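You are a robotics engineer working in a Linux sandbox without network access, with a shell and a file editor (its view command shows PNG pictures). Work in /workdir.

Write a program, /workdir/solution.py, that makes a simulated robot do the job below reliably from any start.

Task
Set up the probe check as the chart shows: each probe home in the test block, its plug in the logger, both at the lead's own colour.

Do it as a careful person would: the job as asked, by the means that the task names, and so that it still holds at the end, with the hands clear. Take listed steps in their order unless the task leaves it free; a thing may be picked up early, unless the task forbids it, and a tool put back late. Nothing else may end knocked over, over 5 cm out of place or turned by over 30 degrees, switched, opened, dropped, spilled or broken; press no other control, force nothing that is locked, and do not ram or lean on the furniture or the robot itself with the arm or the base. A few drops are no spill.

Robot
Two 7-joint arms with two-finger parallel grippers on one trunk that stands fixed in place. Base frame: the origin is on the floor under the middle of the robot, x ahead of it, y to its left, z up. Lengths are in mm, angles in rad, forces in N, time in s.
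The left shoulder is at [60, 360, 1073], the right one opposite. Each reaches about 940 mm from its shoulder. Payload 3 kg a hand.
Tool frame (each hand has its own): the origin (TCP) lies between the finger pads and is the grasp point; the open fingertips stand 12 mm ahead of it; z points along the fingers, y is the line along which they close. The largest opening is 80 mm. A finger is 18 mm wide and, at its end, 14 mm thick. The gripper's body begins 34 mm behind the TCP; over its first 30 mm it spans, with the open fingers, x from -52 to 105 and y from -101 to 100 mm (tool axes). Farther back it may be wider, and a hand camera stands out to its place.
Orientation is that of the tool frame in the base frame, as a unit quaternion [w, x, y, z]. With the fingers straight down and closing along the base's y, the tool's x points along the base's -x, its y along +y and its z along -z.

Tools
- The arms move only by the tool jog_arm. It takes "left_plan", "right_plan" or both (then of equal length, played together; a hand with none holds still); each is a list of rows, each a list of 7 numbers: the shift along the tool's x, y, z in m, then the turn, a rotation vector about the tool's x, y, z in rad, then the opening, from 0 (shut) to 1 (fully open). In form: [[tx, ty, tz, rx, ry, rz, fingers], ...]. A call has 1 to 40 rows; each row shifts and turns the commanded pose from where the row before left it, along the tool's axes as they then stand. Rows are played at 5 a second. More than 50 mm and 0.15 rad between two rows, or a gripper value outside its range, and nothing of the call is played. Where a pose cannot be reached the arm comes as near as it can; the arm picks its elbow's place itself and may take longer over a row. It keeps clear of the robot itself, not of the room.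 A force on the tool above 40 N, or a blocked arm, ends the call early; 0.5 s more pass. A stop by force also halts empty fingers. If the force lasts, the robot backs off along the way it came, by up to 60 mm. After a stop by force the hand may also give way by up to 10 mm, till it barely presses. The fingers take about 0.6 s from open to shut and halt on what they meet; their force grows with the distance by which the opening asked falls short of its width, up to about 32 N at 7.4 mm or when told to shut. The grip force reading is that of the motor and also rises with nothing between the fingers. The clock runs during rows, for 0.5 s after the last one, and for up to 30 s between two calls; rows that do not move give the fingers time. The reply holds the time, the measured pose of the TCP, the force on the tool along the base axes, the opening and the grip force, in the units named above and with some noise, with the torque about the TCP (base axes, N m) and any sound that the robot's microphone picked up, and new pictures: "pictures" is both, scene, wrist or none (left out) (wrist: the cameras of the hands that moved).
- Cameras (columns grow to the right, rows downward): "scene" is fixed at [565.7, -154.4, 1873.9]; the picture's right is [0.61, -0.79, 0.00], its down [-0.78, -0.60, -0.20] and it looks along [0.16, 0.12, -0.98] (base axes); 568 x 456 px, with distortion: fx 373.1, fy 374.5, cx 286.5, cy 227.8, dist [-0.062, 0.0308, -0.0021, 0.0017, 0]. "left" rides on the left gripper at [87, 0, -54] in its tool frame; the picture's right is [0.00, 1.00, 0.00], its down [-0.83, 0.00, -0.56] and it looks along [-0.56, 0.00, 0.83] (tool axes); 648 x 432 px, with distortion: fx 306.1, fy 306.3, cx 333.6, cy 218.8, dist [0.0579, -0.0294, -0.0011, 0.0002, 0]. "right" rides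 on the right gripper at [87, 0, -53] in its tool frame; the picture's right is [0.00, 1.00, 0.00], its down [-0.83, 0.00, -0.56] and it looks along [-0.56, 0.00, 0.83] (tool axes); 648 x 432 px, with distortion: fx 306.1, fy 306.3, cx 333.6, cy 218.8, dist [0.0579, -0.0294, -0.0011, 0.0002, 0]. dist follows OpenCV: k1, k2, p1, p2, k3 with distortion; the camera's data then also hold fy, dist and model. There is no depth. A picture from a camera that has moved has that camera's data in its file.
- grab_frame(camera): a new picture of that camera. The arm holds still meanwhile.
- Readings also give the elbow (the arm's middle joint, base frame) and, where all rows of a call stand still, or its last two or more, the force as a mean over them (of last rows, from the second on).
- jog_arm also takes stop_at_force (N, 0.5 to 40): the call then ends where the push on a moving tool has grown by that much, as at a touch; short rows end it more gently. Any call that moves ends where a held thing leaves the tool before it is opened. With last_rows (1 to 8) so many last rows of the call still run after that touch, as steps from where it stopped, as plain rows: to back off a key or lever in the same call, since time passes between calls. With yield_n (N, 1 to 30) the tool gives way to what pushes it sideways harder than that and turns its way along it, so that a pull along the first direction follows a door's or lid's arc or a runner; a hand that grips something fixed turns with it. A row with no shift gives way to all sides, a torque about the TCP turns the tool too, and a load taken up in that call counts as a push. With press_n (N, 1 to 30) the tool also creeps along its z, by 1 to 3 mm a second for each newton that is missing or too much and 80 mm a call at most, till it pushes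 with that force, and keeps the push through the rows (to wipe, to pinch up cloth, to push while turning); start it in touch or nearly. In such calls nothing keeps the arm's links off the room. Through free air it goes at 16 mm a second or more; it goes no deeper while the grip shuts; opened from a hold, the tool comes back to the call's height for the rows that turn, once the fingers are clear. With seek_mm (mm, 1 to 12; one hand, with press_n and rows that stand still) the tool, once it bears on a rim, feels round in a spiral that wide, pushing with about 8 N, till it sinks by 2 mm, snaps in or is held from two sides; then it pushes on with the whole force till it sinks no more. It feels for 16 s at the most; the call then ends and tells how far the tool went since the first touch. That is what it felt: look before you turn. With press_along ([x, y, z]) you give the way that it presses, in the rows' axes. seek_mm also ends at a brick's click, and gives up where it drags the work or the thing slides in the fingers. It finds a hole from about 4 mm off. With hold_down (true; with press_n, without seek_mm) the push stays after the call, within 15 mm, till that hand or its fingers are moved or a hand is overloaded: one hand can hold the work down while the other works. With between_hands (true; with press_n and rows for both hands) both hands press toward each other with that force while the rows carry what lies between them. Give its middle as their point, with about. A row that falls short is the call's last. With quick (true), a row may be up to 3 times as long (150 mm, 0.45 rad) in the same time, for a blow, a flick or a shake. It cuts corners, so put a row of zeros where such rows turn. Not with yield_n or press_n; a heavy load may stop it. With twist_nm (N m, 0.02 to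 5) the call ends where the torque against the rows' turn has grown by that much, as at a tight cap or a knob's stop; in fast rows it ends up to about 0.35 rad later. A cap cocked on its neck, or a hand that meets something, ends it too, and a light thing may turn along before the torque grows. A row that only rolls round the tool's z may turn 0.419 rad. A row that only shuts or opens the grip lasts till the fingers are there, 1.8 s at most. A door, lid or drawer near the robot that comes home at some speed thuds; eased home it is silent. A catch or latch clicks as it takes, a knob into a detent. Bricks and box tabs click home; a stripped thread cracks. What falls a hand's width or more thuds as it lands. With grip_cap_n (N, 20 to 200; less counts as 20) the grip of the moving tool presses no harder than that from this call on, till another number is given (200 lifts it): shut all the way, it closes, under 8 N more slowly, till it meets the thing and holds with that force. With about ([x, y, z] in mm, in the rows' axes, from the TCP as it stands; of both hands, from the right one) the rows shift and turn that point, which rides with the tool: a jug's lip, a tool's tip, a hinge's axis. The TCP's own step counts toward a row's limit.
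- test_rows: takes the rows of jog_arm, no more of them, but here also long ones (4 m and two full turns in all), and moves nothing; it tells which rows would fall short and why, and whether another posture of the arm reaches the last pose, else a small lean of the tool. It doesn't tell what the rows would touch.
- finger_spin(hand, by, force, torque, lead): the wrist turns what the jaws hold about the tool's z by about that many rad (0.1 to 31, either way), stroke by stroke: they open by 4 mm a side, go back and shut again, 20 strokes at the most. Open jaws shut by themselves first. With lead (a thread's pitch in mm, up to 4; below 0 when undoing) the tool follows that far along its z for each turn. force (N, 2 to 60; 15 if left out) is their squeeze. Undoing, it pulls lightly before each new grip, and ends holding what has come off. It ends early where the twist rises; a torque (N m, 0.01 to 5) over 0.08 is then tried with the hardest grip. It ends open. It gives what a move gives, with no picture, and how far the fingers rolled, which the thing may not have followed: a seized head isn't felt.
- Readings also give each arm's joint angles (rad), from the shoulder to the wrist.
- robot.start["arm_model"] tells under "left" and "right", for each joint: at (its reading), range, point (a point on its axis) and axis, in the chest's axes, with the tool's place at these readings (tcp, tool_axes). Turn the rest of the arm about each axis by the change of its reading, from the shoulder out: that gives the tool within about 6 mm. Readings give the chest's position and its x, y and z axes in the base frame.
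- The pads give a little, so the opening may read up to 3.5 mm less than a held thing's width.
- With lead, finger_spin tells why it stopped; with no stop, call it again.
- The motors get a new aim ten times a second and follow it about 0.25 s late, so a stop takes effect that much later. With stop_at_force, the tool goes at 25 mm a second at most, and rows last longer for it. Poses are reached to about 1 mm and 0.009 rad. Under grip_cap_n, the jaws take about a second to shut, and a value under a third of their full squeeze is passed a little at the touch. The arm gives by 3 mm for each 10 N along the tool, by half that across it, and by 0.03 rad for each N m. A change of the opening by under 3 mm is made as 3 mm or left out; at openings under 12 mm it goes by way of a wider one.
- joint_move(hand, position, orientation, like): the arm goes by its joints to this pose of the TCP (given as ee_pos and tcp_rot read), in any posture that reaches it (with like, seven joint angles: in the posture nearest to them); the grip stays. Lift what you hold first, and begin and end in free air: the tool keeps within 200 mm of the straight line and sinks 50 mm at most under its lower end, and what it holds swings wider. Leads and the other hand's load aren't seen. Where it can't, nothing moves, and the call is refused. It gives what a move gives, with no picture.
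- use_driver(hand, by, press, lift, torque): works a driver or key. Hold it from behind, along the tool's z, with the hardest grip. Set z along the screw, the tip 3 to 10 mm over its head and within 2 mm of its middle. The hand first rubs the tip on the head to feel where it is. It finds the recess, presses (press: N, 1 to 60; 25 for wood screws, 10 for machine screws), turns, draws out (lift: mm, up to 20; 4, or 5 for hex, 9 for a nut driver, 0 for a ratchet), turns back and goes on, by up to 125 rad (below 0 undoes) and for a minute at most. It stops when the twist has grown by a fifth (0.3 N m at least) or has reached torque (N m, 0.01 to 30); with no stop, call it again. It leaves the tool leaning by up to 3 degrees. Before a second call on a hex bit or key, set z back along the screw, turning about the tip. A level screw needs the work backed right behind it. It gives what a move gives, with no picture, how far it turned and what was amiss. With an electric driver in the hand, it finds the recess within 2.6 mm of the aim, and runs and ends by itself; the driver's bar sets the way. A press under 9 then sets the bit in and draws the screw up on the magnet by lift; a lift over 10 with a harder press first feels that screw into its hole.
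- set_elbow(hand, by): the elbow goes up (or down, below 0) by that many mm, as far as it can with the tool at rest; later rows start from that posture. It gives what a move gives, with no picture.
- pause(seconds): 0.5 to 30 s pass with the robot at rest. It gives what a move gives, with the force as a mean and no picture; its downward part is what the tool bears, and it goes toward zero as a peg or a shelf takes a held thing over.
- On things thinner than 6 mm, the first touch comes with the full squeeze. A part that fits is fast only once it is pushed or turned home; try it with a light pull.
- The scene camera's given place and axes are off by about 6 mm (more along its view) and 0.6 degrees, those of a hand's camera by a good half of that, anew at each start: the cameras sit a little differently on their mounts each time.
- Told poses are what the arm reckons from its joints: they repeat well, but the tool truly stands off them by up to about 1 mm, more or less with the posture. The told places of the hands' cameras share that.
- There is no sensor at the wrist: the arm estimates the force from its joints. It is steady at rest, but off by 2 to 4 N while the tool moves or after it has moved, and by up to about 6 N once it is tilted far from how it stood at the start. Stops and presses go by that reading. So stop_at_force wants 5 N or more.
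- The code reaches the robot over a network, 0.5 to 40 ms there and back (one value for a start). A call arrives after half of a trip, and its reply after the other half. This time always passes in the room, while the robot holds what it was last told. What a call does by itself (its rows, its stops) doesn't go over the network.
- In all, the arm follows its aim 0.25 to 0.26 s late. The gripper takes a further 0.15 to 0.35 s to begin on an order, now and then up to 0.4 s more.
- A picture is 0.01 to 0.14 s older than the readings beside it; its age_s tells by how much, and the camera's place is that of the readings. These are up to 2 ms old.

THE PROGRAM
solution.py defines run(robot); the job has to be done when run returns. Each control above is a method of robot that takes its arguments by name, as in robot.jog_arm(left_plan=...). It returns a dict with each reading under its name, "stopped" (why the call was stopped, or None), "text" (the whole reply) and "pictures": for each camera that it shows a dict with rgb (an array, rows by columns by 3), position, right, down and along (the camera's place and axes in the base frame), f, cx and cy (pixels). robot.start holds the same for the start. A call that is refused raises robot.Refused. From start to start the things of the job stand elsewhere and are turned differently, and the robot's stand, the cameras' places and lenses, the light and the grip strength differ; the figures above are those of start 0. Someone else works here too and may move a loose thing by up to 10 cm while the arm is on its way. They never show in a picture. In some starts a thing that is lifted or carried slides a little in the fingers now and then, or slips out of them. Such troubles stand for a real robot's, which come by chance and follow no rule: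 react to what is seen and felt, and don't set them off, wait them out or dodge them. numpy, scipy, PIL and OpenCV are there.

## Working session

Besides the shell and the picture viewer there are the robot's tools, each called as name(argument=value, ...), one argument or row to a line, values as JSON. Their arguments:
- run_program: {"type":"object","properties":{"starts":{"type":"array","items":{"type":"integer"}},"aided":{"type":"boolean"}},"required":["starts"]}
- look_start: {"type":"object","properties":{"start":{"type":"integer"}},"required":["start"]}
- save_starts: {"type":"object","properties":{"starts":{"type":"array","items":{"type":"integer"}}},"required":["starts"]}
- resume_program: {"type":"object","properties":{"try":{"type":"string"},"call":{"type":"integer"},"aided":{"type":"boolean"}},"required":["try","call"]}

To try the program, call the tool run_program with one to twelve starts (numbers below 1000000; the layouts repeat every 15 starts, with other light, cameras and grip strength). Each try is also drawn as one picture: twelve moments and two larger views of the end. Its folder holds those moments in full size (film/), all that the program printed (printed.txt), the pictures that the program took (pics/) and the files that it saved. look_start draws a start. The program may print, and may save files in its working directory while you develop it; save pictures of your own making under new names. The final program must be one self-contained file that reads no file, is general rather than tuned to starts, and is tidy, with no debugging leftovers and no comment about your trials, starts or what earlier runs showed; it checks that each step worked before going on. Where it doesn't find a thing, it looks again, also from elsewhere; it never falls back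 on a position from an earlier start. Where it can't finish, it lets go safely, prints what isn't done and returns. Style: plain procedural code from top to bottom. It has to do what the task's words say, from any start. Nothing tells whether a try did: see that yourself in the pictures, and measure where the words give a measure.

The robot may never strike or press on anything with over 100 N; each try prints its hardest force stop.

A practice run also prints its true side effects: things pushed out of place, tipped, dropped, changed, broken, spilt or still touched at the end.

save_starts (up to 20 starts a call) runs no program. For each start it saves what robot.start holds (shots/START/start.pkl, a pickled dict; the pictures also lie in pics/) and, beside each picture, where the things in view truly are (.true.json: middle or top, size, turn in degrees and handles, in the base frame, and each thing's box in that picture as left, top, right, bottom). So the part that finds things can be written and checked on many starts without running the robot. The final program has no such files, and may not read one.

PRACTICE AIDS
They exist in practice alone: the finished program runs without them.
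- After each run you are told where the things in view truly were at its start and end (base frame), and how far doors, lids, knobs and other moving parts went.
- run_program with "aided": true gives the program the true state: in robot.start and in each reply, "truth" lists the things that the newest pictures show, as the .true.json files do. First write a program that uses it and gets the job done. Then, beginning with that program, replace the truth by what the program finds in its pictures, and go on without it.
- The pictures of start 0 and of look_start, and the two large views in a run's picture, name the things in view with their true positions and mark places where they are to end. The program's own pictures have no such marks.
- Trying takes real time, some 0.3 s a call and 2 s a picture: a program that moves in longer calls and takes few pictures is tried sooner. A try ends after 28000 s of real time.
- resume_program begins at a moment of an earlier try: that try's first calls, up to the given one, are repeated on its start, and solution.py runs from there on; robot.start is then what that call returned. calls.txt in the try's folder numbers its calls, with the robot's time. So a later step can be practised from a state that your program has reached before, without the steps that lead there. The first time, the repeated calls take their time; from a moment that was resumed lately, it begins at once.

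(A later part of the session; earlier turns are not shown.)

View /workdir/pics/a.png

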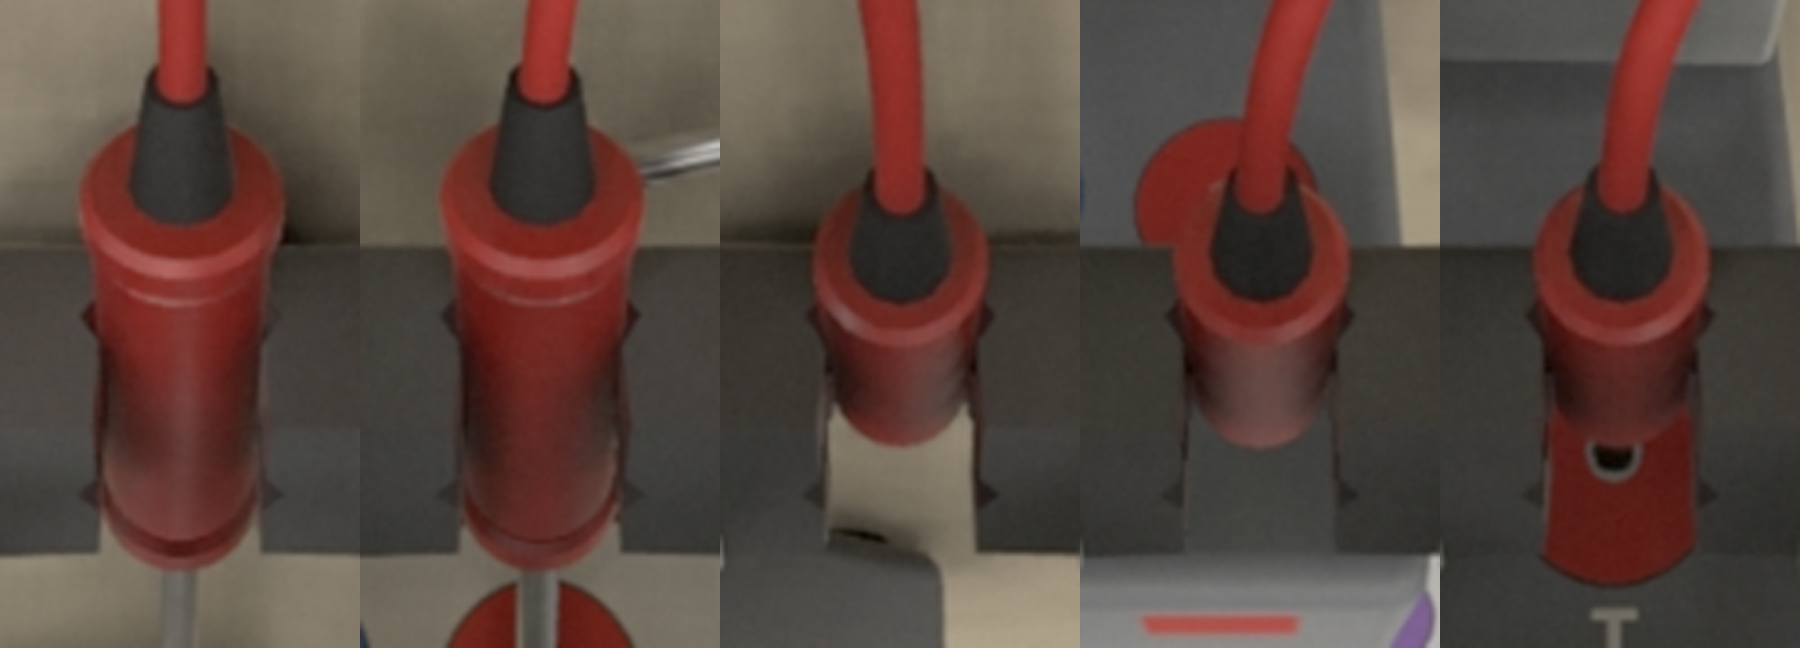

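```bash
cd /workdir && ls && cat base.py && cat cam.py && cat ba1.py && cat reach.py && cat solution.py | tail -80
```

```text
ba0.py
ba1.py
base.py
cam.py
col0.py
mont.py
pics
reach.py
runs
shots
show.sh
solution.py
start0
tile.py
import numpy as np, pickle, time
from scipy.spatial.transform import Rotation as Rot
np.set_printoptions(precision=2,suppress=True,linewidth=200)
def quat2R(q): return Rot.from_quat([q[1],q[2],q[3],q[0]]).as_matrix()
def pose(r,h): return np.array(r[h+'_ee_pos'],float), quat2R(r[h+'_tcp_rot'])
def rows_to(p0,R0,p1,R1,g,step=40,astep=0.13):
    rv=Rot.from_matrix(R0.T@R1).as_rotvec()
    n=int(max(1,np.ceil(np.linalg.norm(p1-p0)/step),np.ceil(np.linalg.norm(rv)/astep)))
    rows=[];R=R0
    for i in range(n):
        d=R.T@((p1-p0)/n)/1000
        rows.append([*d,*(rv/n),g]); R=R@Rot.from_rotvec(rv/n).as_matrix()
    return [[float(x) for x in r] for r in rows]
DOWN=np.diag([-1.,1,-1])
def ori(yaw,pitch=0,roll=0):
    return Rot.from_euler('ZYX',[yaw,-pitch,roll],degrees=True).as_matrix()@DOWN
S={'log':[],'g':{'left':1,'right':1}}
def brief(r,h):
    return f"t={r['t']} p={r[h+'_ee_pos']} q={r[h+'_tcp_rot']} F={r[h+'_wrist_force']} T={r[h+'_ft_torque']} o={r[h+'_opening']} gf={r[h+'_grip_force']} stop={r['stopped']} | "+' | '.join(l for l in r['text'].split('\n') if not l.startswith(('left_','right_','chest','t:','left joints','right joints')))
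def jog(h,rows,pic='none',**kw):
    r=S['robot'].jog_arm(**{h+'_plan':rows},pictures=pic,**kw)
    S['r']=r;S['log'].append(r);S['g'][h]=rows[-1][6]
    print(len(S['log']),h,brief(r,h));return r
def angles(h):
    a=Rot.from_matrix(pose(S['r'],h)[1]@DOWN).as_euler('ZYX',degrees=True)*[1,-1,1]
    a[0]+=360*np.round((S.setdefault('yaw'+h,0)-a[0])/360);return a
def go(h,p,a,g=None,pic='none',settle=3,step=40,**kw):
    g=S['g'][h] if g is None else g
    p0,R0=pose(S['r'],h);a0=angles(h);p=np.array(p,float);a=np.r_[a,0,0][:3]
    n=int(max(1,np.ceil(np.linalg.norm(p-p0)/step),np.ceil(np.linalg.norm(a-a0)/7.5)))
    rows=[];R=R0
    for i in range(1,n+1):
        R1=ori(*(a0+(a-a0)*i/n))
        rows.append([float(v) for v in [*(R.T@(p-p0)/n/1000),*Rot.from_matrix(R.T@R1).as_rotvec(),g]]);R=R1
    S['yaw'+h]=a[0]
    r=jog(h,rows+[[0,0,0,0,0,0,g]]*settle,pic,**kw)
    print('      err',pose(r,h)[0]-p,angles(h)-a)
    return r
def truth(n):
    for t in S['r'].get('truth',[]):
        if t['name']==n: return t
def begin(robot):
    S['robot']=robot;S['r']=robot.start
    for h in ['left','right']: S['g'][h]=min(1,robot.start[h+'_opening']/80) if robot.start[h+'_grip_force']<8 else 0
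def save(): pickle.dump(S['log'],open('log.pkl','wb'))

def tr(*names):
    for n in names:
        t=truth(n)
        if t: print('   ',n,t['centre'],t.get('yaw'),t.get('tilt'),t.get('corners',''))
import numpy as np,cv2,json
def loadpic(base):
    d=json.load(open(base+'.json'))
    d={k:(np.array(v) if isinstance(v,list) else v) for k,v in d.items()}
    d['rgb']=cv2.imread(base+'.png')[:,:,::-1].copy()
    return d
def axes(c):
    R=np.array([c['right'],c['down'],c['along']],float)
    u,_,v=np.linalg.svd(R); return u@v
def project(c,P):
    P=np.asarray(P,float)
    q=(P-c['position'])@axes(c).T
    x=q[...,0]/q[...,2];y=q[...,1]/q[...,2]
    k1,k2,p1,p2,k3=c['dist'];r=x*x+y*y
    s=1+k1*r+k2*r*r+k3*r**3
    return np.stack([c['f']*(x*s+2*p1*x*y+p2*(r+2*x*x))+c['cx'],c['fy']*(y*s+p1*(r+2*y*y)+2*p2*x*y)+c['cy']],-1)
def rays(c,uv):
    uv=np.asarray(uv,float).reshape(-1,1,2)
    K=np.array([[c['f'],0,c['cx']],[0,c['fy'],c['cy']],[0,0,1]])
    n=cv2.undistortPointsIter(uv,K,np.array(c['dist'],float),None,None,(3,30,1e-9)).reshape(-1,2)
    d=np.c_[n,np.ones(len(n))]@axes(c)
    return d/np.linalg.norm(d,axis=1,keepdims=True)
def tri(obs):
    A=np.zeros((3,3));b=np.zeros(3)
    for c,uv in obs:
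        d=rays(c,uv)[0];M=np.eye(3)-np.outer(d,d);A+=M;b+=M@c['position']
    P=np.linalg.solve(A,b)
    return P,[np.round(project(c,P)-uv,1) for c,uv in obs]
def onz(c,uv,z):
    d=rays(c,uv); return c['position']+d*((z-c['position'][2])/d[:,2])[:,None]
from cam import *
import pickle,sys
from scipy.optimize import least_squares
from scipy.spatial.transform import Rotation as Rot
from scipy import ndimage as ndi
np.set_printoptions(precision=2,suppress=True,linewidth=200)
def cc(c,x):
    R=axes(c); d=dict(c); d['position']=c['position']+R.T@x[:3]
    R2=Rot.from_rotvec(x[3:6]/100).as_matrix()@R
    d['right'],d['down'],d['along']=R2
    if len(x)>6: d['f']=c['f']*(1+x[6]/100);d['fy']=c['fy']*(1+x[6]/100);d['cx']=c['cx']+x[7];d['cy']=c['cy']+x[8]
    return d
def sock(b,k,pitch=32):
    t=np.array([-np.sin(b[3]/100),np.cos(b[3]/100),0]); return b[:3]+(k-3.5)*pitch*t,t
def measure(c,p,t,R0=12.5):
    up=np.array([0,0,1.]); p=p.copy()
    n=np.cross(t,up); v=p-c['position']
    if abs(v@n)/np.linalg.norm(v)<0.3: return None
    a=np.linspace(0,2*np.pi,48,endpoint=False)
    img=ndi.gaussian_filter(np.sqrt(c['rgb'].astype(np.float32)),(0.5,0.5,0))
    for it,w in enumerate([4,3,1.5,1.2]):
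        rr=np.arange(R0-w,R0+w+.01,0.1)
        P=p+rr[None,:,None]*(np.cos(a)[:,None,None]*t+np.sin(a)[:,None,None]*up)
        uv=project(c,P).astype(np.float32)
        if uv.min()<2 or uv[...,0].max()>645 or uv[...,1].max()>429: return None
        S=cv2.remap(img,uv[...,0],uv[...,1],cv2.INTER_CUBIC)
        g=np.linalg.norm(ndi.gaussian_filter1d(S,2,axis=1,order=1),axis=2)
        g=g**4; e=(g*rr).sum(1)/g.sum(1)
        A=np.c_[np.cos(a),np.sin(a),np.ones(48),np.cos(2*a),np.sin(2*a)]
        r=least_squares(lambda x:A@x-e,np.r_[0,0,R0,0,0],loss='cauchy',f_scale=.2)
        p=p+r.x[0]*t+r.x[1]*up
    q=np.sqrt(np.mean(r.fun**2))
    if q>0.25: return None
    return project(c,p),r.x[2],q
def solve(pics,b0,l0,free_in=False):
    x=np.r_[np.zeros(9),b0,l0,32]
    for it in range(3):
        obs=[]
        for i,c in enumerate(pics):
            for u in range(2):
                for k in range(8):
                    m=measure(cc(c,x[:9]),*sock(x[9+4*u:13+4*u],k,x[17]))
                    if m: obs.append((i,u,k,*m))
        def res(x):
            C=[cc(c,x[:9]) for c in pics]
            out=[project(C[i],sock(x[9+4*u:13+4*u],k,x[17])[0])-uv for i,u,k,uv,_,_ in obs]
            return np.r_[np.ravel(out)/0.3,x[:3]/1,x[3:6]/0.3,x[6:9]/(1 if free_in else 1e-3)]
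        r=least_squares(res,x,loss='soft_l1');x=r.x
    print(len(obs),'cam',x[:9],'block',x[9:13],'logger',x[13:],'rms',np.std(r.fun[:-9])*.3,'R',[np.median([o[4] for o in obs if o[1]==u]) for u in (0,1)])
    f=r.fun[:-9].reshape(-1,2)*.3; ii=np.array([o[0] for o in obs])
    print('  ',' '.join(f'{(ii==i).sum()}{f[ii==i].mean(0)}' for i in range(len(pics)) if (ii==i).any()))
    return x
if __name__=='__main__':
    log=pickle.load(open('runs/003_start0/log.pkl','rb'))
    for h in ['left','right']:
        pics=[r['pictures'][h] for r in log if h in r.get('pictures',{})]
        for f in (False,True): x=solve(pics,[657,-13,768,2.8],[749,-6,825,3],f)
import json,numpy as np
from base import ori
def slack(p,R,sy):
    S=np.array([60,360*sy,1073.]);z=R[:,2]
    v=p-207*z-S; a=v@z; b=np.linalg.norm(v-a*z)-88
    return 719.4-np.hypot(a,b)
for s in range(15):
    T={t['name']:t for t in json.load(open(f'shots/{s}/pics/000_scene.true.json'))['things']}
    for c in ['left','right']: T.update({t['name']:t for t in json.load(open(f'shots/{s}/pics/000_{c}.true.json'))['things']})
    for n,sy in [('white',1),('blue',-1)]:
        t=T[n+' probe'];m=np.array(t['centre']);cs=np.array(T[n+' lead']['corners'])
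        b=cs[np.argmin(np.linalg.norm(cs-m,axis=1))];u=(m-b)*[1,1,0];u/=np.linalg.norm(u);hd=np.degrees(np.arctan2(u[1],u[0]))
        c=m-15*u+[0,0,8]
        o=[]
        for d,pi,ro in [(0,0,0),(0,10,0),(0,20,0),(0,20,5),(0,20,10),(20,20,10),(40,20,0),(40,20,10)]:
            o.append(max(slack(c,ori(hd+sy*d,pi,r),sy) for r in(ro,-ro)))
        print(s,n,c.round(),round(hd),np.round(o),T[n+' plug']['centre'])
import numpy as np, pickle, time
from scipy.spatial.transform import Rotation as Rot
np.set_printoptions(precision=2,suppress=True,linewidth=200)
def quat2R(q): return Rot.from_quat([q[1],q[2],q[3],q[0]]).as_matrix()
def pose(r,h): return np.array(r[h+'_ee_pos'],float), quat2R(r[h+'_tcp_rot'])
def rows_to(p0,R0,p1,R1,g,step=40,astep=0.13):
    rv=Rot.from_matrix(R0.T@R1).as_rotvec()
    n=int(max(1,np.ceil(np.linalg.norm(p1-p0)/step),np.ceil(np.linalg.norm(rv)/astep)))
    rows=[];R=R0
    for i in range(n):
        d=R.T@((p1-p0)/n)/1000
        rows.append([*d,*(rv/n),g]); R=R@Rot.from_rotvec(rv/n).as_matrix()
    return [[float(x) for x in r] for r in rows]
DOWN=np.diag([-1.,1,-1])
def ori(yaw,pitch=0,roll=0):
    return Rot.from_euler('ZYX',[yaw,-pitch,roll],degrees=True).as_matrix()@DOWN
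S={'log':[],'g':{'left':1,'right':1}}
def brief(r,h):
    return f"t={r['t']} p={r[h+'_ee_pos']} q={r[h+'_tcp_rot']} F={r[h+'_wrist_force']} T={r[h+'_ft_torque']} o={r[h+'_opening']} gf={r[h+'_grip_force']} stop={r['stopped']} | "+' | '.join(l for l in r['text'].split('\n') if not l.startswith(('left_','right_','chest','t:','left joints','right joints')))
def jog(h,rows,pic='none',**kw):
    r=S['robot'].jog_arm(**{h+'_plan':rows},pictures=pic,**kw)
    S['r']=r;S['log'].append(r);S['g'][h]=rows[-1][6]
    print(len(S['log']),h,brief(r,h));return r
def angles(h):
    a=Rot.from_matrix(pose(S['r'],h)[1]@DOWN).as_euler('ZYX',degrees=True)*[1,-1,1]
    a[0]+=360*np.round((S.setdefault('yaw'+h,0)-a[0])/360);return a
def go(h,p,a,g=None,pic='none',settle=3,step=40,**kw):
    g=S['g'][h] if g is None else g
    p0,R0=pose(S['r'],h);a0=angles(h);p=np.array(p,float);a=np.r_[a,0,0][:3]
    n=int(max(1,np.ceil(np.linalg.norm(p-p0)/step),np.ceil(np.linalg.norm(a-a0)/7.5)))
    rows=[];R=R0
    for i in range(1,n+1):
        R1=ori(*(a0+(a-a0)*i/n))
        rows.append([float(v) for v in [*(R.T@(p-p0)/n/1000),*Rot.from_matrix(R.T@R1).as_rotvec(),g]]);R=R1
    S['yaw'+h]=a[0]
    r=jog(h,rows+[[0,0,0,0,0,0,g]]*settle,pic,**kw)
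    print('      err',pose(r,h)[0]-p,angles(h)-a)
    return r
def truth(n):
    for t in S['r'].get('truth',[]):
        if t['name']==n: return t
def begin(robot):
    S['robot']=robot;S['r']=robot.start
    for h in ['left','right']: S['g'][h]=min(1,robot.start[h+'_opening']/80) if robot.start[h+'_grip_force']<8 else 0
def save(): pickle.dump(S['log'],open('log.pkl','wb'))

def tr(*names):
    for n in names:
        t=truth(n)
        if t: print('   ',n,t['centre'],t.get('yaw'),t.get('tilt'),t.get('corners',''))
def run(robot):
    begin(robot)
    Z=[[0,0,0,0,0,0,0]]
    jog('left',[[-0.004,-0.0005,0,0,0,0,0]]+Z*3)
    for dy,dz in [(0,0),(2,0),(-2,0),(0,2),(0,-2),(3,0),(-3,0),(0,3),(0,-3),(4,0),(0,4)]:
        print('--- offset',dy,dz)
        jog('left',[[0,dy/1000,-dz/1000,0,0,0,0]]+Z*2)
        r=jog('left',[[-0.002,0,0,0,0,0,0]]*7+Z*2,stop_at_force=7)
        go('left',[594,97,769.5],(1.9,0),step=5,settle=2)
    save()
```

View /workdir/start0/pics/000_scene.png

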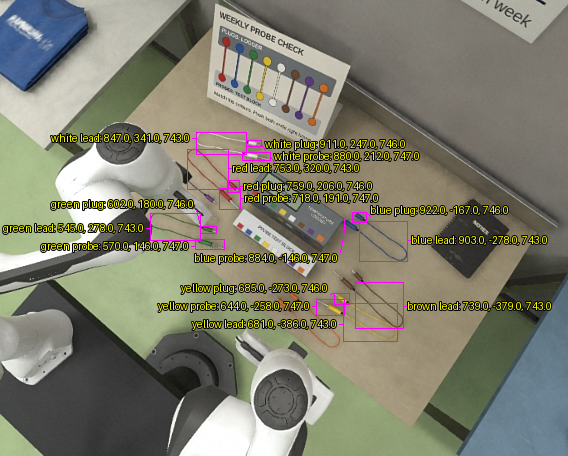

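```bash
cd /workdir && ls runs runs/003_start0/pics runs/007_start0 runs/007_start0/pics; cat tile.py show.sh; python tile.py pics/a.png 3 0.8 $(ls runs/003_start0/pics/*left.png | head -12); cat runs/007_start0/calls.txt | cut -c1-200 | tail -40
```

```text
runs:
002_start0
003_start0
003_start3
004_start0
005_start0
006_start0
007_start0
008_start0

runs/003_start0/pics:
000_left.json
000_left.png
000_right.json
000_right.png
000_scene.json
000_scene.png
002_left.json
002_left.png
005_left.json
005_left.png
007_left.json
007_left.png
010_left.json
010_left.png
012_left.json
012_left.png
015_left.json
015_left.png
018_left.json
018_left.png
020_left.json
020_left.png
023_left.json
023_left.png
025_left.json
025_left.png
028_left.json
028_left.png
033_right.json
033_right.png
036_right.json
036_right.png
038_right.json
038_right.png
041_right.json
041_right.png
043_right.json
043_right.png
046_right.json
046_right.png
049_right.json
049_right.png
051_right.json
051_right.png
054_right.json
054_right.png
056_right.json
056_right.png
059_right.json
059_right.png

runs/007_start0:
calls.txt
film
film.png
log.pkl
pics
printed.txt
solution.py

runs/007_start0/pics:
056_right.json
056_right.png
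058_left.json
058_left.png
059_left.json
059_left.png
061_left.json
061_left.png
062_left.json
062_left.png
063_left.json
063_left.png
065_left.json
065_left.png
065_scene.json
065_scene.png
066_left.json
066_left.png
066_scene.json
066_scene.png
067_left.json
067_left.png
067_scene.json
067_scene.png
068_right.json
068_right.png
069_left.json
069_left.png
070_right.json
070_right.png
075_left.json
075_left.png
076_right.json
076_right.png
081_left.json
081_left.png
082_right.json
082_right.png
087_left.json
087_left.png
088_right.json
088_right.png
093_left.json
093_left.png
093_scene.json
093_scene.png
094_right.json
094_right.png
095_left.json
095_left.png
095_scene.json
095_scene.png
096_left.json
096_left.png
096_scene.json
096_scene.png
097_right.json
097_right.png
098_left.json
098_left.png
098_scene.json
098_scene.png
099_right.json
099_right.png
import sys,cv2,numpy as np
def tile(files,out,cols=2,scale=1.0,rot=False):
    ims=[]
    for f in files:
        im=cv2.imread(f) if isinstance(f,str) else f
        if rot: im=np.ascontiguousarray(im[::-1,::-1])
        if scale!=1: im=cv2.resize(im,None,fx=scale,fy=scale,interpolation=cv2.INTER_CUBIC if scale>1 else cv2.INTER_AREA)
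        if isinstance(f,str): cv2.putText(im,'/'.join(f.split('/')[-1:]),(4,14),0,0.5,(0,255,255),1)
        ims.append(im)
    h=max(i.shape[0] for i in ims);w=max(i.shape[1] for i in ims)
    ims=[np.pad(i,((0,h-i.shape[0]),(0,w-i.shape[1]),(0,0))) for i in ims]
    while len(ims)%cols: ims.append(np.zeros_like(ims[0]))
    cv2.imwrite(out,np.vstack([np.hstack(ims[i:i+cols]) for i in range(0,len(ims),cols)]))
if __name__=='__main__':
    tile(sys.argv[4:],sys.argv[1],int(sys.argv[2]),float(sys.argv[3]))
#!/bin/bash
# show.sh cols scale filter
d=$(ls -d runs/* | tail -1); python3 tile.py pics/a.png $1 $2 $(ls $d/pics/*.png | grep -v /000_ | grep -E "$3")
41 58.9 s jog_arm
42 60.6 s jog_arm
43 60.7 s grab_frame
44 62.9 s jog_arm
45 64.6 s jog_arm
46 67.0 s jog_arm
47 68.8 s jog_arm
48 70.7 s jog_arm
49 72.3 s jog_arm
50 75.1 s jog_arm
51 77.6 s jog_arm
52 79.2 s jog_arm
53 81.2 s jog_arm
54 82.6 s jog_arm
55 82.6 s grab_frame
56 84.0 s jog_arm
57 85.3 s jog_arm
58 86.7 s jog_arm
59 88.0 s jog_arm
60 88.1 s grab_frame
61 89.5 s jog_arm
62 90.8 s jog_arm
63 92.2 s jog_arm
64 93.5 s jog_arm
65 93.5 s grab_frame
66 94.9 s jog_arm
67 96.2 s jog_arm
68 97.6 s jog_arm
69 99.0 s jog_arm
70 99.0 s grab_frame
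71 100.4 s jog_arm
72 101.7 s jog_arm
73 103.1 s jog_arm
74 104.2 s jog_arm
75 104.3 s grab_frame
76 106.9 s jog_arm
77 108.7 s jog_arm
78 108.7 s grab_frame
79 111.9 s jog_arm
80 113.7 s jog_arm
```

View /workdir/pics/a.png

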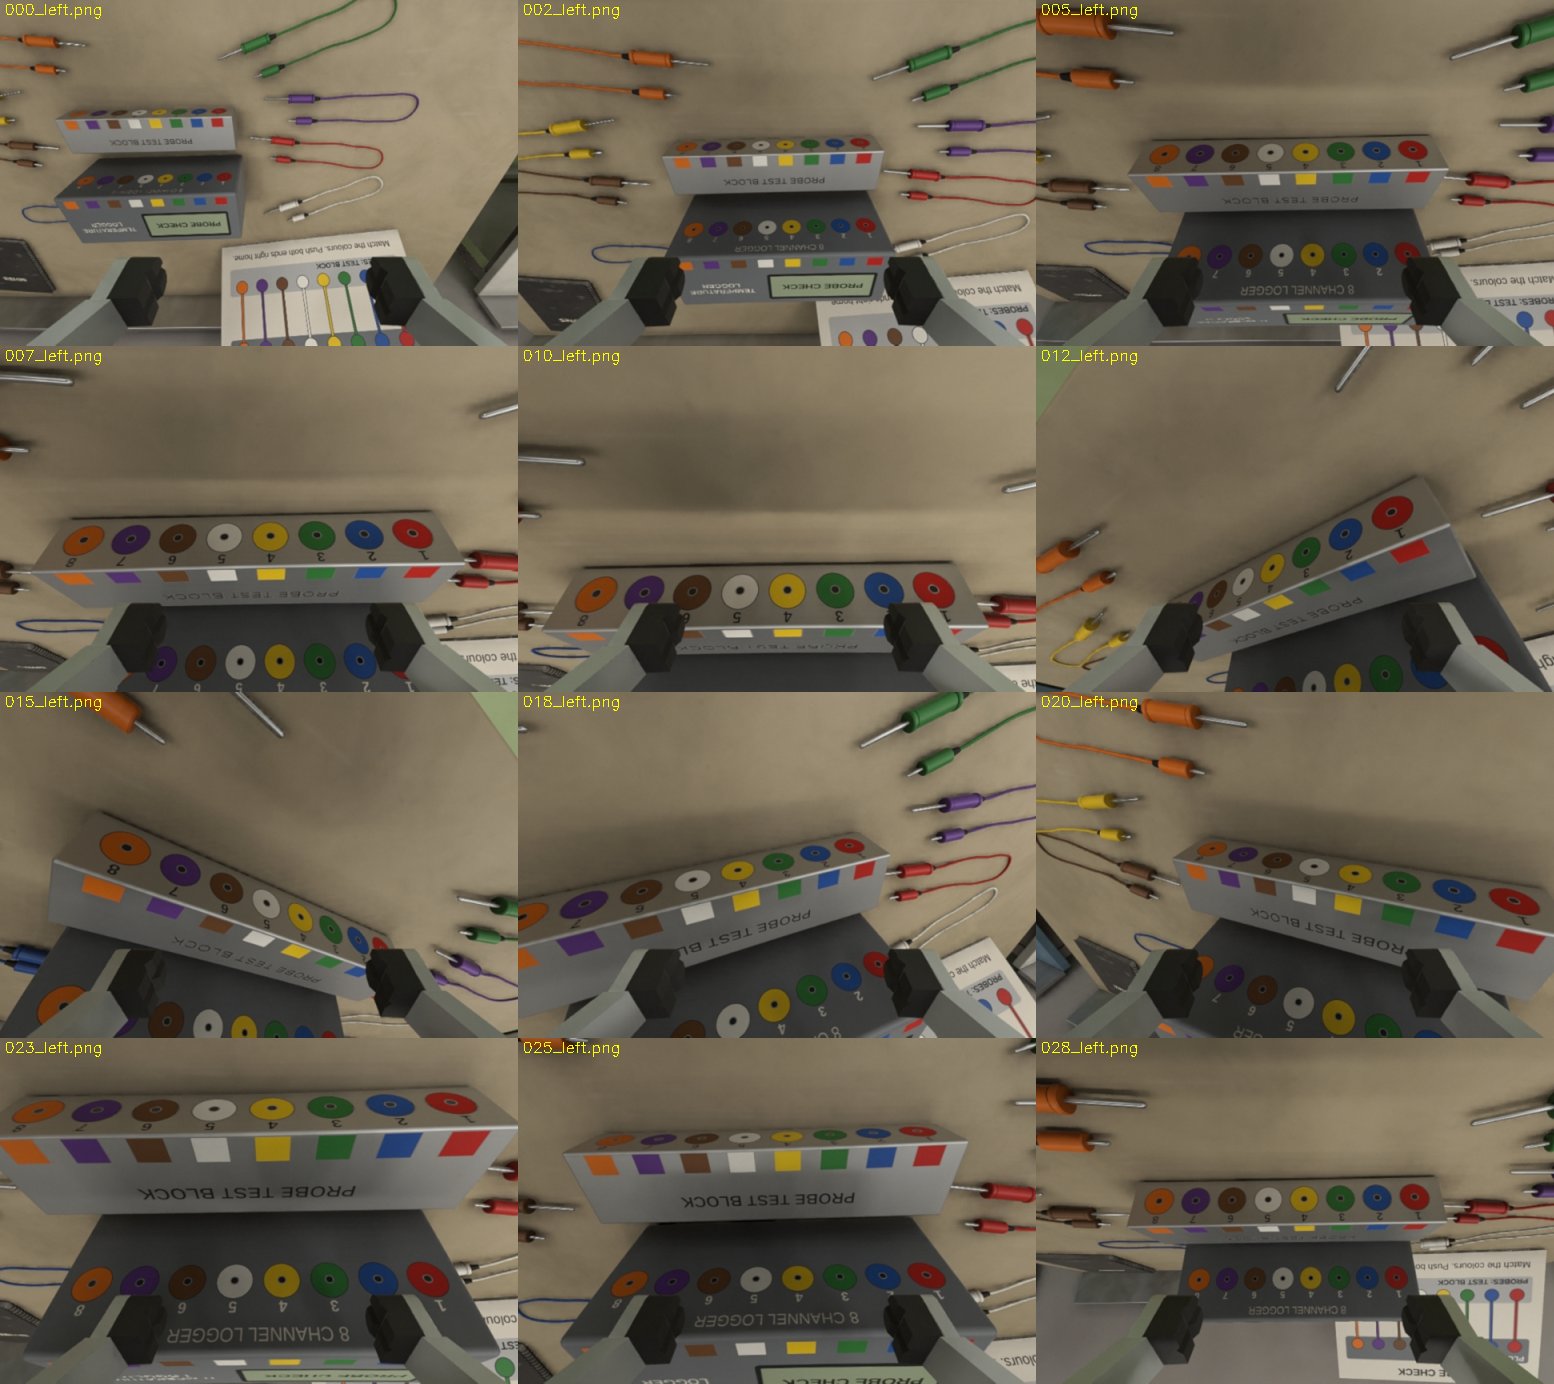

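```bash
cd /workdir && python tile.py pics/a.png 3 0.8 runs/007_start0/pics/{063_left,067_left,070_right,081_left,082_right,093_left,094_right,097_right,099_right}.png; cat runs/007_start0/solution.py | sed -n '/^def run/,$p'; cut -c1-260 runs/007_start0/printed.txt | tail -70
```

```text
def run(robot):
    begin(robot)
    S['yawright']=90
    go('right',[600,-200,1000],(90,35))
    hd=np.radians(-43); u=np.array([np.cos(hd),np.sin(hd),0])
    c=np.array([757.,205,746.5])-2*u
    go('left',[650,130,880],(0,15),g=0.4,pic='wrist')
    go('left',c+[0,0,120],(-43,15),g=0.4,pic='wrist')
    go('left',c+[0,0,40],(-43,15),pic='wrist')
    go('left',c+[0,0,8],(-43,15),pic='wrist',step=10)
    jog('left',[[0,0,0,0,0,0,0]]*3,pic='wrist')
    go('left',c+[0,0,120],(-43,15),pic='both',step=15)
    tr('red probe','red plug')
    go('left',[700,110,860],(2,15),pic='both',step=20)
    p=np.array([749.2,106.7,820.6+8]);n=np.array([1,0.0356,0])
    go('left',p-n*40,(2,15),pic='both',step=20)
    tr('red probe','red plug')
    go('right',[680,-110,900],(90,35),pic='wrist')
    f=ori(2,15).T@n/1000
    for i in range(16):
        r=jog('left',[[*(f*2),0,0,0,0]]+[[0,0,0,0,0,0,0]]*3,pic='wrist' if i%4==0 else 'none')
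        if i%4==0: robot.grab_frame(camera='right'); 
        if abs(r['left_wrist_force'][0])>25: break
    r=jog('left',[[0,0,0,0,0,0,0]]*3,pic='both');robot.grab_frame(camera='right')
    tr('red plug')
    r=jog('left',[[0,0,0,0,0,0,0.25]]*4,pic='both')
    r=jog('left',[[0,0,-0.02,0,0,0,0.25]]*3+[[0,0,0,0,0,0,0.25]]*3,pic='both');robot.grab_frame(camera='right')
    tr('red plug')
    go('left',[620,200,1000],(0,0),pic='both',step=20)
    go('right',[600,-110,900],(90,15),pic='wrist')
    save()
1 right t=62.9 p=[600.2, -200.1, 1000.0] q=[0.211, -0.675, 0.676, 0.209] F=[-0.6, 1.7, 1.1] T=[-0.22, -0.07, -0.03] o=80.1 gf=0.0 stop=None | 
      err [ 0.2 -0.1  0. ] [-0.04 -0.46 -0.16]
2 left t=64.6 p=[649.9, 129.4, 880.5] q=[0.129, 0.002, 0.992, 0.001] F=[-0.5, -0.4, -0.5] T=[-0.09, 0.03, 0.14] o=32.5 gf=0.1 stop=None | 
      err [-0.1 -0.6  0.5] [-0.25 -0.18  0.15]
3 left t=67.0 p=[755.0, 206.7, 867.4] q=[0.125, 0.362, 0.923, -0.046] F=[-1.4, 0.1, -0.9] T=[-0.1, -0.01, 0.1] o=32.5 gf=0.0 stop=None | 
      err [-0.54  0.34  0.9 ] [0.13 0.3  0.33]
4 left t=68.8 p=[755.8, 206.6, 786.1] q=[0.12, 0.366, 0.922, -0.048] F=[-0.3, 1.4, -0.9] T=[-0.18, -0.02, 0.0] o=32.5 gf=0.0 stop=None | 
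      err [ 0.26  0.24 -0.4 ] [-0.3  -0.15 -0.04]
5 left t=70.7 p=[755.6, 206.7, 754.7] q=[0.12, 0.361, 0.924, -0.047] F=[-0.4, 1.1, -0.1] T=[-0.08, -0.04, 0.1] o=32.5 gf=0.0 stop=None | 
      err [0.06 0.34 0.2 ] [ 0.32 -0.2  -0.01]
6 left t=72.3 p=[755.6, 206.7, 754.8] q=[0.12, 0.361, 0.924, -0.047] F=[-0.3, 1.0, 0.2] T=[-0.08, -0.03, 0.09] o=11.8 gf=31.7 stop=None | 
7 left t=75.1 p=[755.3, 206.6, 866.9] q=[0.122, 0.365, 0.922, -0.047] F=[-0.3, -0.1, -1.4] T=[-0.08, 0.11, 0.01] o=11.8 gf=31.9 stop=None | 
      err [-0.24  0.24  0.4 ] [-0.21  0.02  0.14]
    red probe [659.0, 100.0, 762.0] 91.0 90 
    red plug [757.0, 205.0, 858.0] 69.0 90 
8 left t=77.6 p=[700.3, 109.3, 860.2] q=[0.132, -0.017, 0.991, 0.0] F=[-1.5, -1.1, -0.2] T=[0.14, -0.1, 0.11] o=11.8 gf=31.9 stop=None | 
      err [ 0.3 -0.7  0.2] [ 0.    0.17 -0.27]
9 left t=79.2 p=[709.0, 105.9, 827.7] q=[0.131, -0.017, 0.991, 0.002] F=[-1.2, -0.5, -1.0] T=[0.06, -0.08, 0.09] o=11.8 gf=31.9 stop=None | 
      err [-0.2   0.62 -0.9 ] [-0.03  0.06 -0.03]
    red probe [659.0, 100.0, 762.0] 91.0 90 
    red plug [711.0, 106.0, 820.0] 112.0 90 
10 right t=81.2 p=[679.7, -109.2, 900.6] q=[0.211, -0.674, 0.675, 0.214] F=[-3.1, 1.1, 1.1] T=[-0.23, -0.3, -0.09] o=80.1 gf=0.1 stop=None | 
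      err [-0.3  0.8  0.6] [-0.18 -0.03  0.31]
11 left t=82.6 p=[710.9, 105.9, 828.3] q=[0.131, -0.017, 0.991, 0.002] F=[-0.8, 0.8, -1.1] T=[-0.13, -0.08, 0.01] o=11.8 gf=32.3 stop=None | 
12 left t=84.0 p=[712.8, 105.9, 828.5] q=[0.131, -0.017, 0.991, 0.002] F=[-1.0, 0.6, -0.3] T=[-0.17, -0.08, 0.01] o=11.8 gf=31.7 stop=None | 
13 left t=85.3 p=[715.0, 106.2, 828.4] q=[0.131, -0.017, 0.991, 0.002] F=[-1.2, 0.1, -1.0] T=[-0.15, -0.14, 0.04] o=11.8 gf=32.2 stop=None | 
14 left t=86.7 p=[716.4, 106.2, 828.5] q=[0.131, -0.017, 0.991, 0.002] F=[-1.4, -0.9, -0.5] T=[-0.01, -0.17, 0.0] o=11.8 gf=31.7 stop=None | 
15 left t=88.0 p=[718.2, 106.2, 828.5] q=[0.131, -0.017, 0.991, 0.002] F=[-1.3, -1.0, 0.0] T=[-0.04, -0.14, 0.03] o=11.8 gf=32.3 stop=None | 
16 left t=89.5 p=[720.7, 106.5, 828.4] q=[0.131, -0.017, 0.991, 0.002] F=[-1.5, -1.0, 0.5] T=[-0.02, -0.08, 0.11] o=11.8 gf=31.9 stop=None | 
17 left t=90.8 p=[722.4, 106.3, 828.1] q=[0.131, -0.017, 0.991, 0.002] F=[-1.1, -0.3, 0.3] T=[-0.12, -0.08, 0.08] o=11.8 gf=32.2 stop=None | 
18 left t=92.2 p=[723.7, 106.0, 828.0] q=[0.13, -0.016, 0.991, 0.001] F=[-3.2, -1.3, -0.4] T=[-0.17, -0.05, -0.01] o=11.8 gf=31.6 stop=None | 
19 left t=93.5 p=[725.1, 105.8, 827.8] q=[0.13, -0.016, 0.991, 0.001] F=[-5.3, 0.0, 0.1] T=[-0.2, -0.08, -0.03] o=11.8 gf=31.5 stop=None | 
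20 left t=94.9 p=[727.6, 106.3, 828.0] q=[0.13, -0.016, 0.991, 0.001] F=[-3.3, -1.1, -0.8] T=[-0.26, -0.09, -0.05] o=11.8 gf=32.1 stop=None | 
21 left t=96.2 p=[728.8, 105.8, 827.9] q=[0.129, -0.016, 0.992, 0.001] F=[-6.8, -0.6, -0.1] T=[-0.27, -0.09, -0.02] o=11.8 gf=32.2 stop=None | 
22 left t=97.6 p=[729.5, 106.1, 828.3] q=[0.129, -0.017, 0.992, 0.002] F=[-10.1, 1.1, 0.9] T=[-0.23, -0.06, 0.07] o=11.8 gf=31.5 stop=None | 
23 left t=99.0 p=[730.9, 106.2, 828.1] q=[0.128, -0.016, 0.992, 0.002] F=[-14.0, 0.9, 1.7] T=[-0.26, -0.12, 0.06] o=11.8 gf=32.0 stop=None | 
24 left t=100.4 p=[734.2, 106.6, 828.0] q=[0.129, -0.016, 0.992, 0.002] F=[-8.5, 1.6, 1.1] T=[-0.28, -0.05, 0.02] o=11.8 gf=32.0 stop=None | 
25 left t=101.7 p=[736.1, 106.7, 827.9] q=[0.129, -0.017, 0.992, 0.002] F=[-8.6, 2.2, 1.5] T=[-0.33, -0.03, 0.03] o=11.8 gf=32.0 stop=None | heard: snap
26 left t=103.1 p=[736.4, 106.7, 828.0] q=[0.128, -0.016, 0.992, 0.002] F=[-12.7, 2.8, 2.1] T=[-0.3, 0.0, 0.03] o=11.8 gf=32.1 stop=None | 
27 left t=104.2 p=[736.4, 106.7, 828.0] q=[0.127, -0.016, 0.992, 0.002] F=[-12.6, 2.8, 2.2] T=[-0.3, -0.01, 0.02] o=11.8 gf=31.6 stop=None | 
    red plug [739.0, 107.0, 820.0] 121.0 91 
28 left t=106.9 p=[736.4, 106.8, 828.0] q=[0.127, -0.016, 0.992, 0.002] F=[-0.8, 1.5, -0.2] T=[-0.32, -0.08, 0.01] o=19.6 gf=0.0 stop=None | 
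29 left t=108.7 p=[724.6, 106.3, 885.9] q=[0.127, -0.016, 0.992, 0.002] F=[-0.5, 1.7, 0.2] T=[-0.17, 0.03, 0.06] o=19.6 gf=0.1 stop=None | 
    red plug [739.0, 107.0, 820.0] 118.0 91 
30 left t=111.9 p=[619.1, 199.4, 999.4] q=[0.004, -0.003, 1.0, -0.001] F=[-1.7, 0.8, -0.5] T=[-0.1, -0.09, 0.14] o=19.6 gf=0.1 stop=None | 
      err [-0.9 -0.6 -0.6] [ 0.34  0.46 -0.12]
31 right t=113.7 p=[600.0, -110.2, 899.4] q=[-0.095, 0.702, -0.7, -0.093] F=[-0.6, -0.4, 1.5] T=[-0.02, -0.3, 0.14] o=80.1 gf=0.1 stop=None | 
      err [ 0.  -0.2 -0.6] [ 0.19  0.27 -0.19]
```

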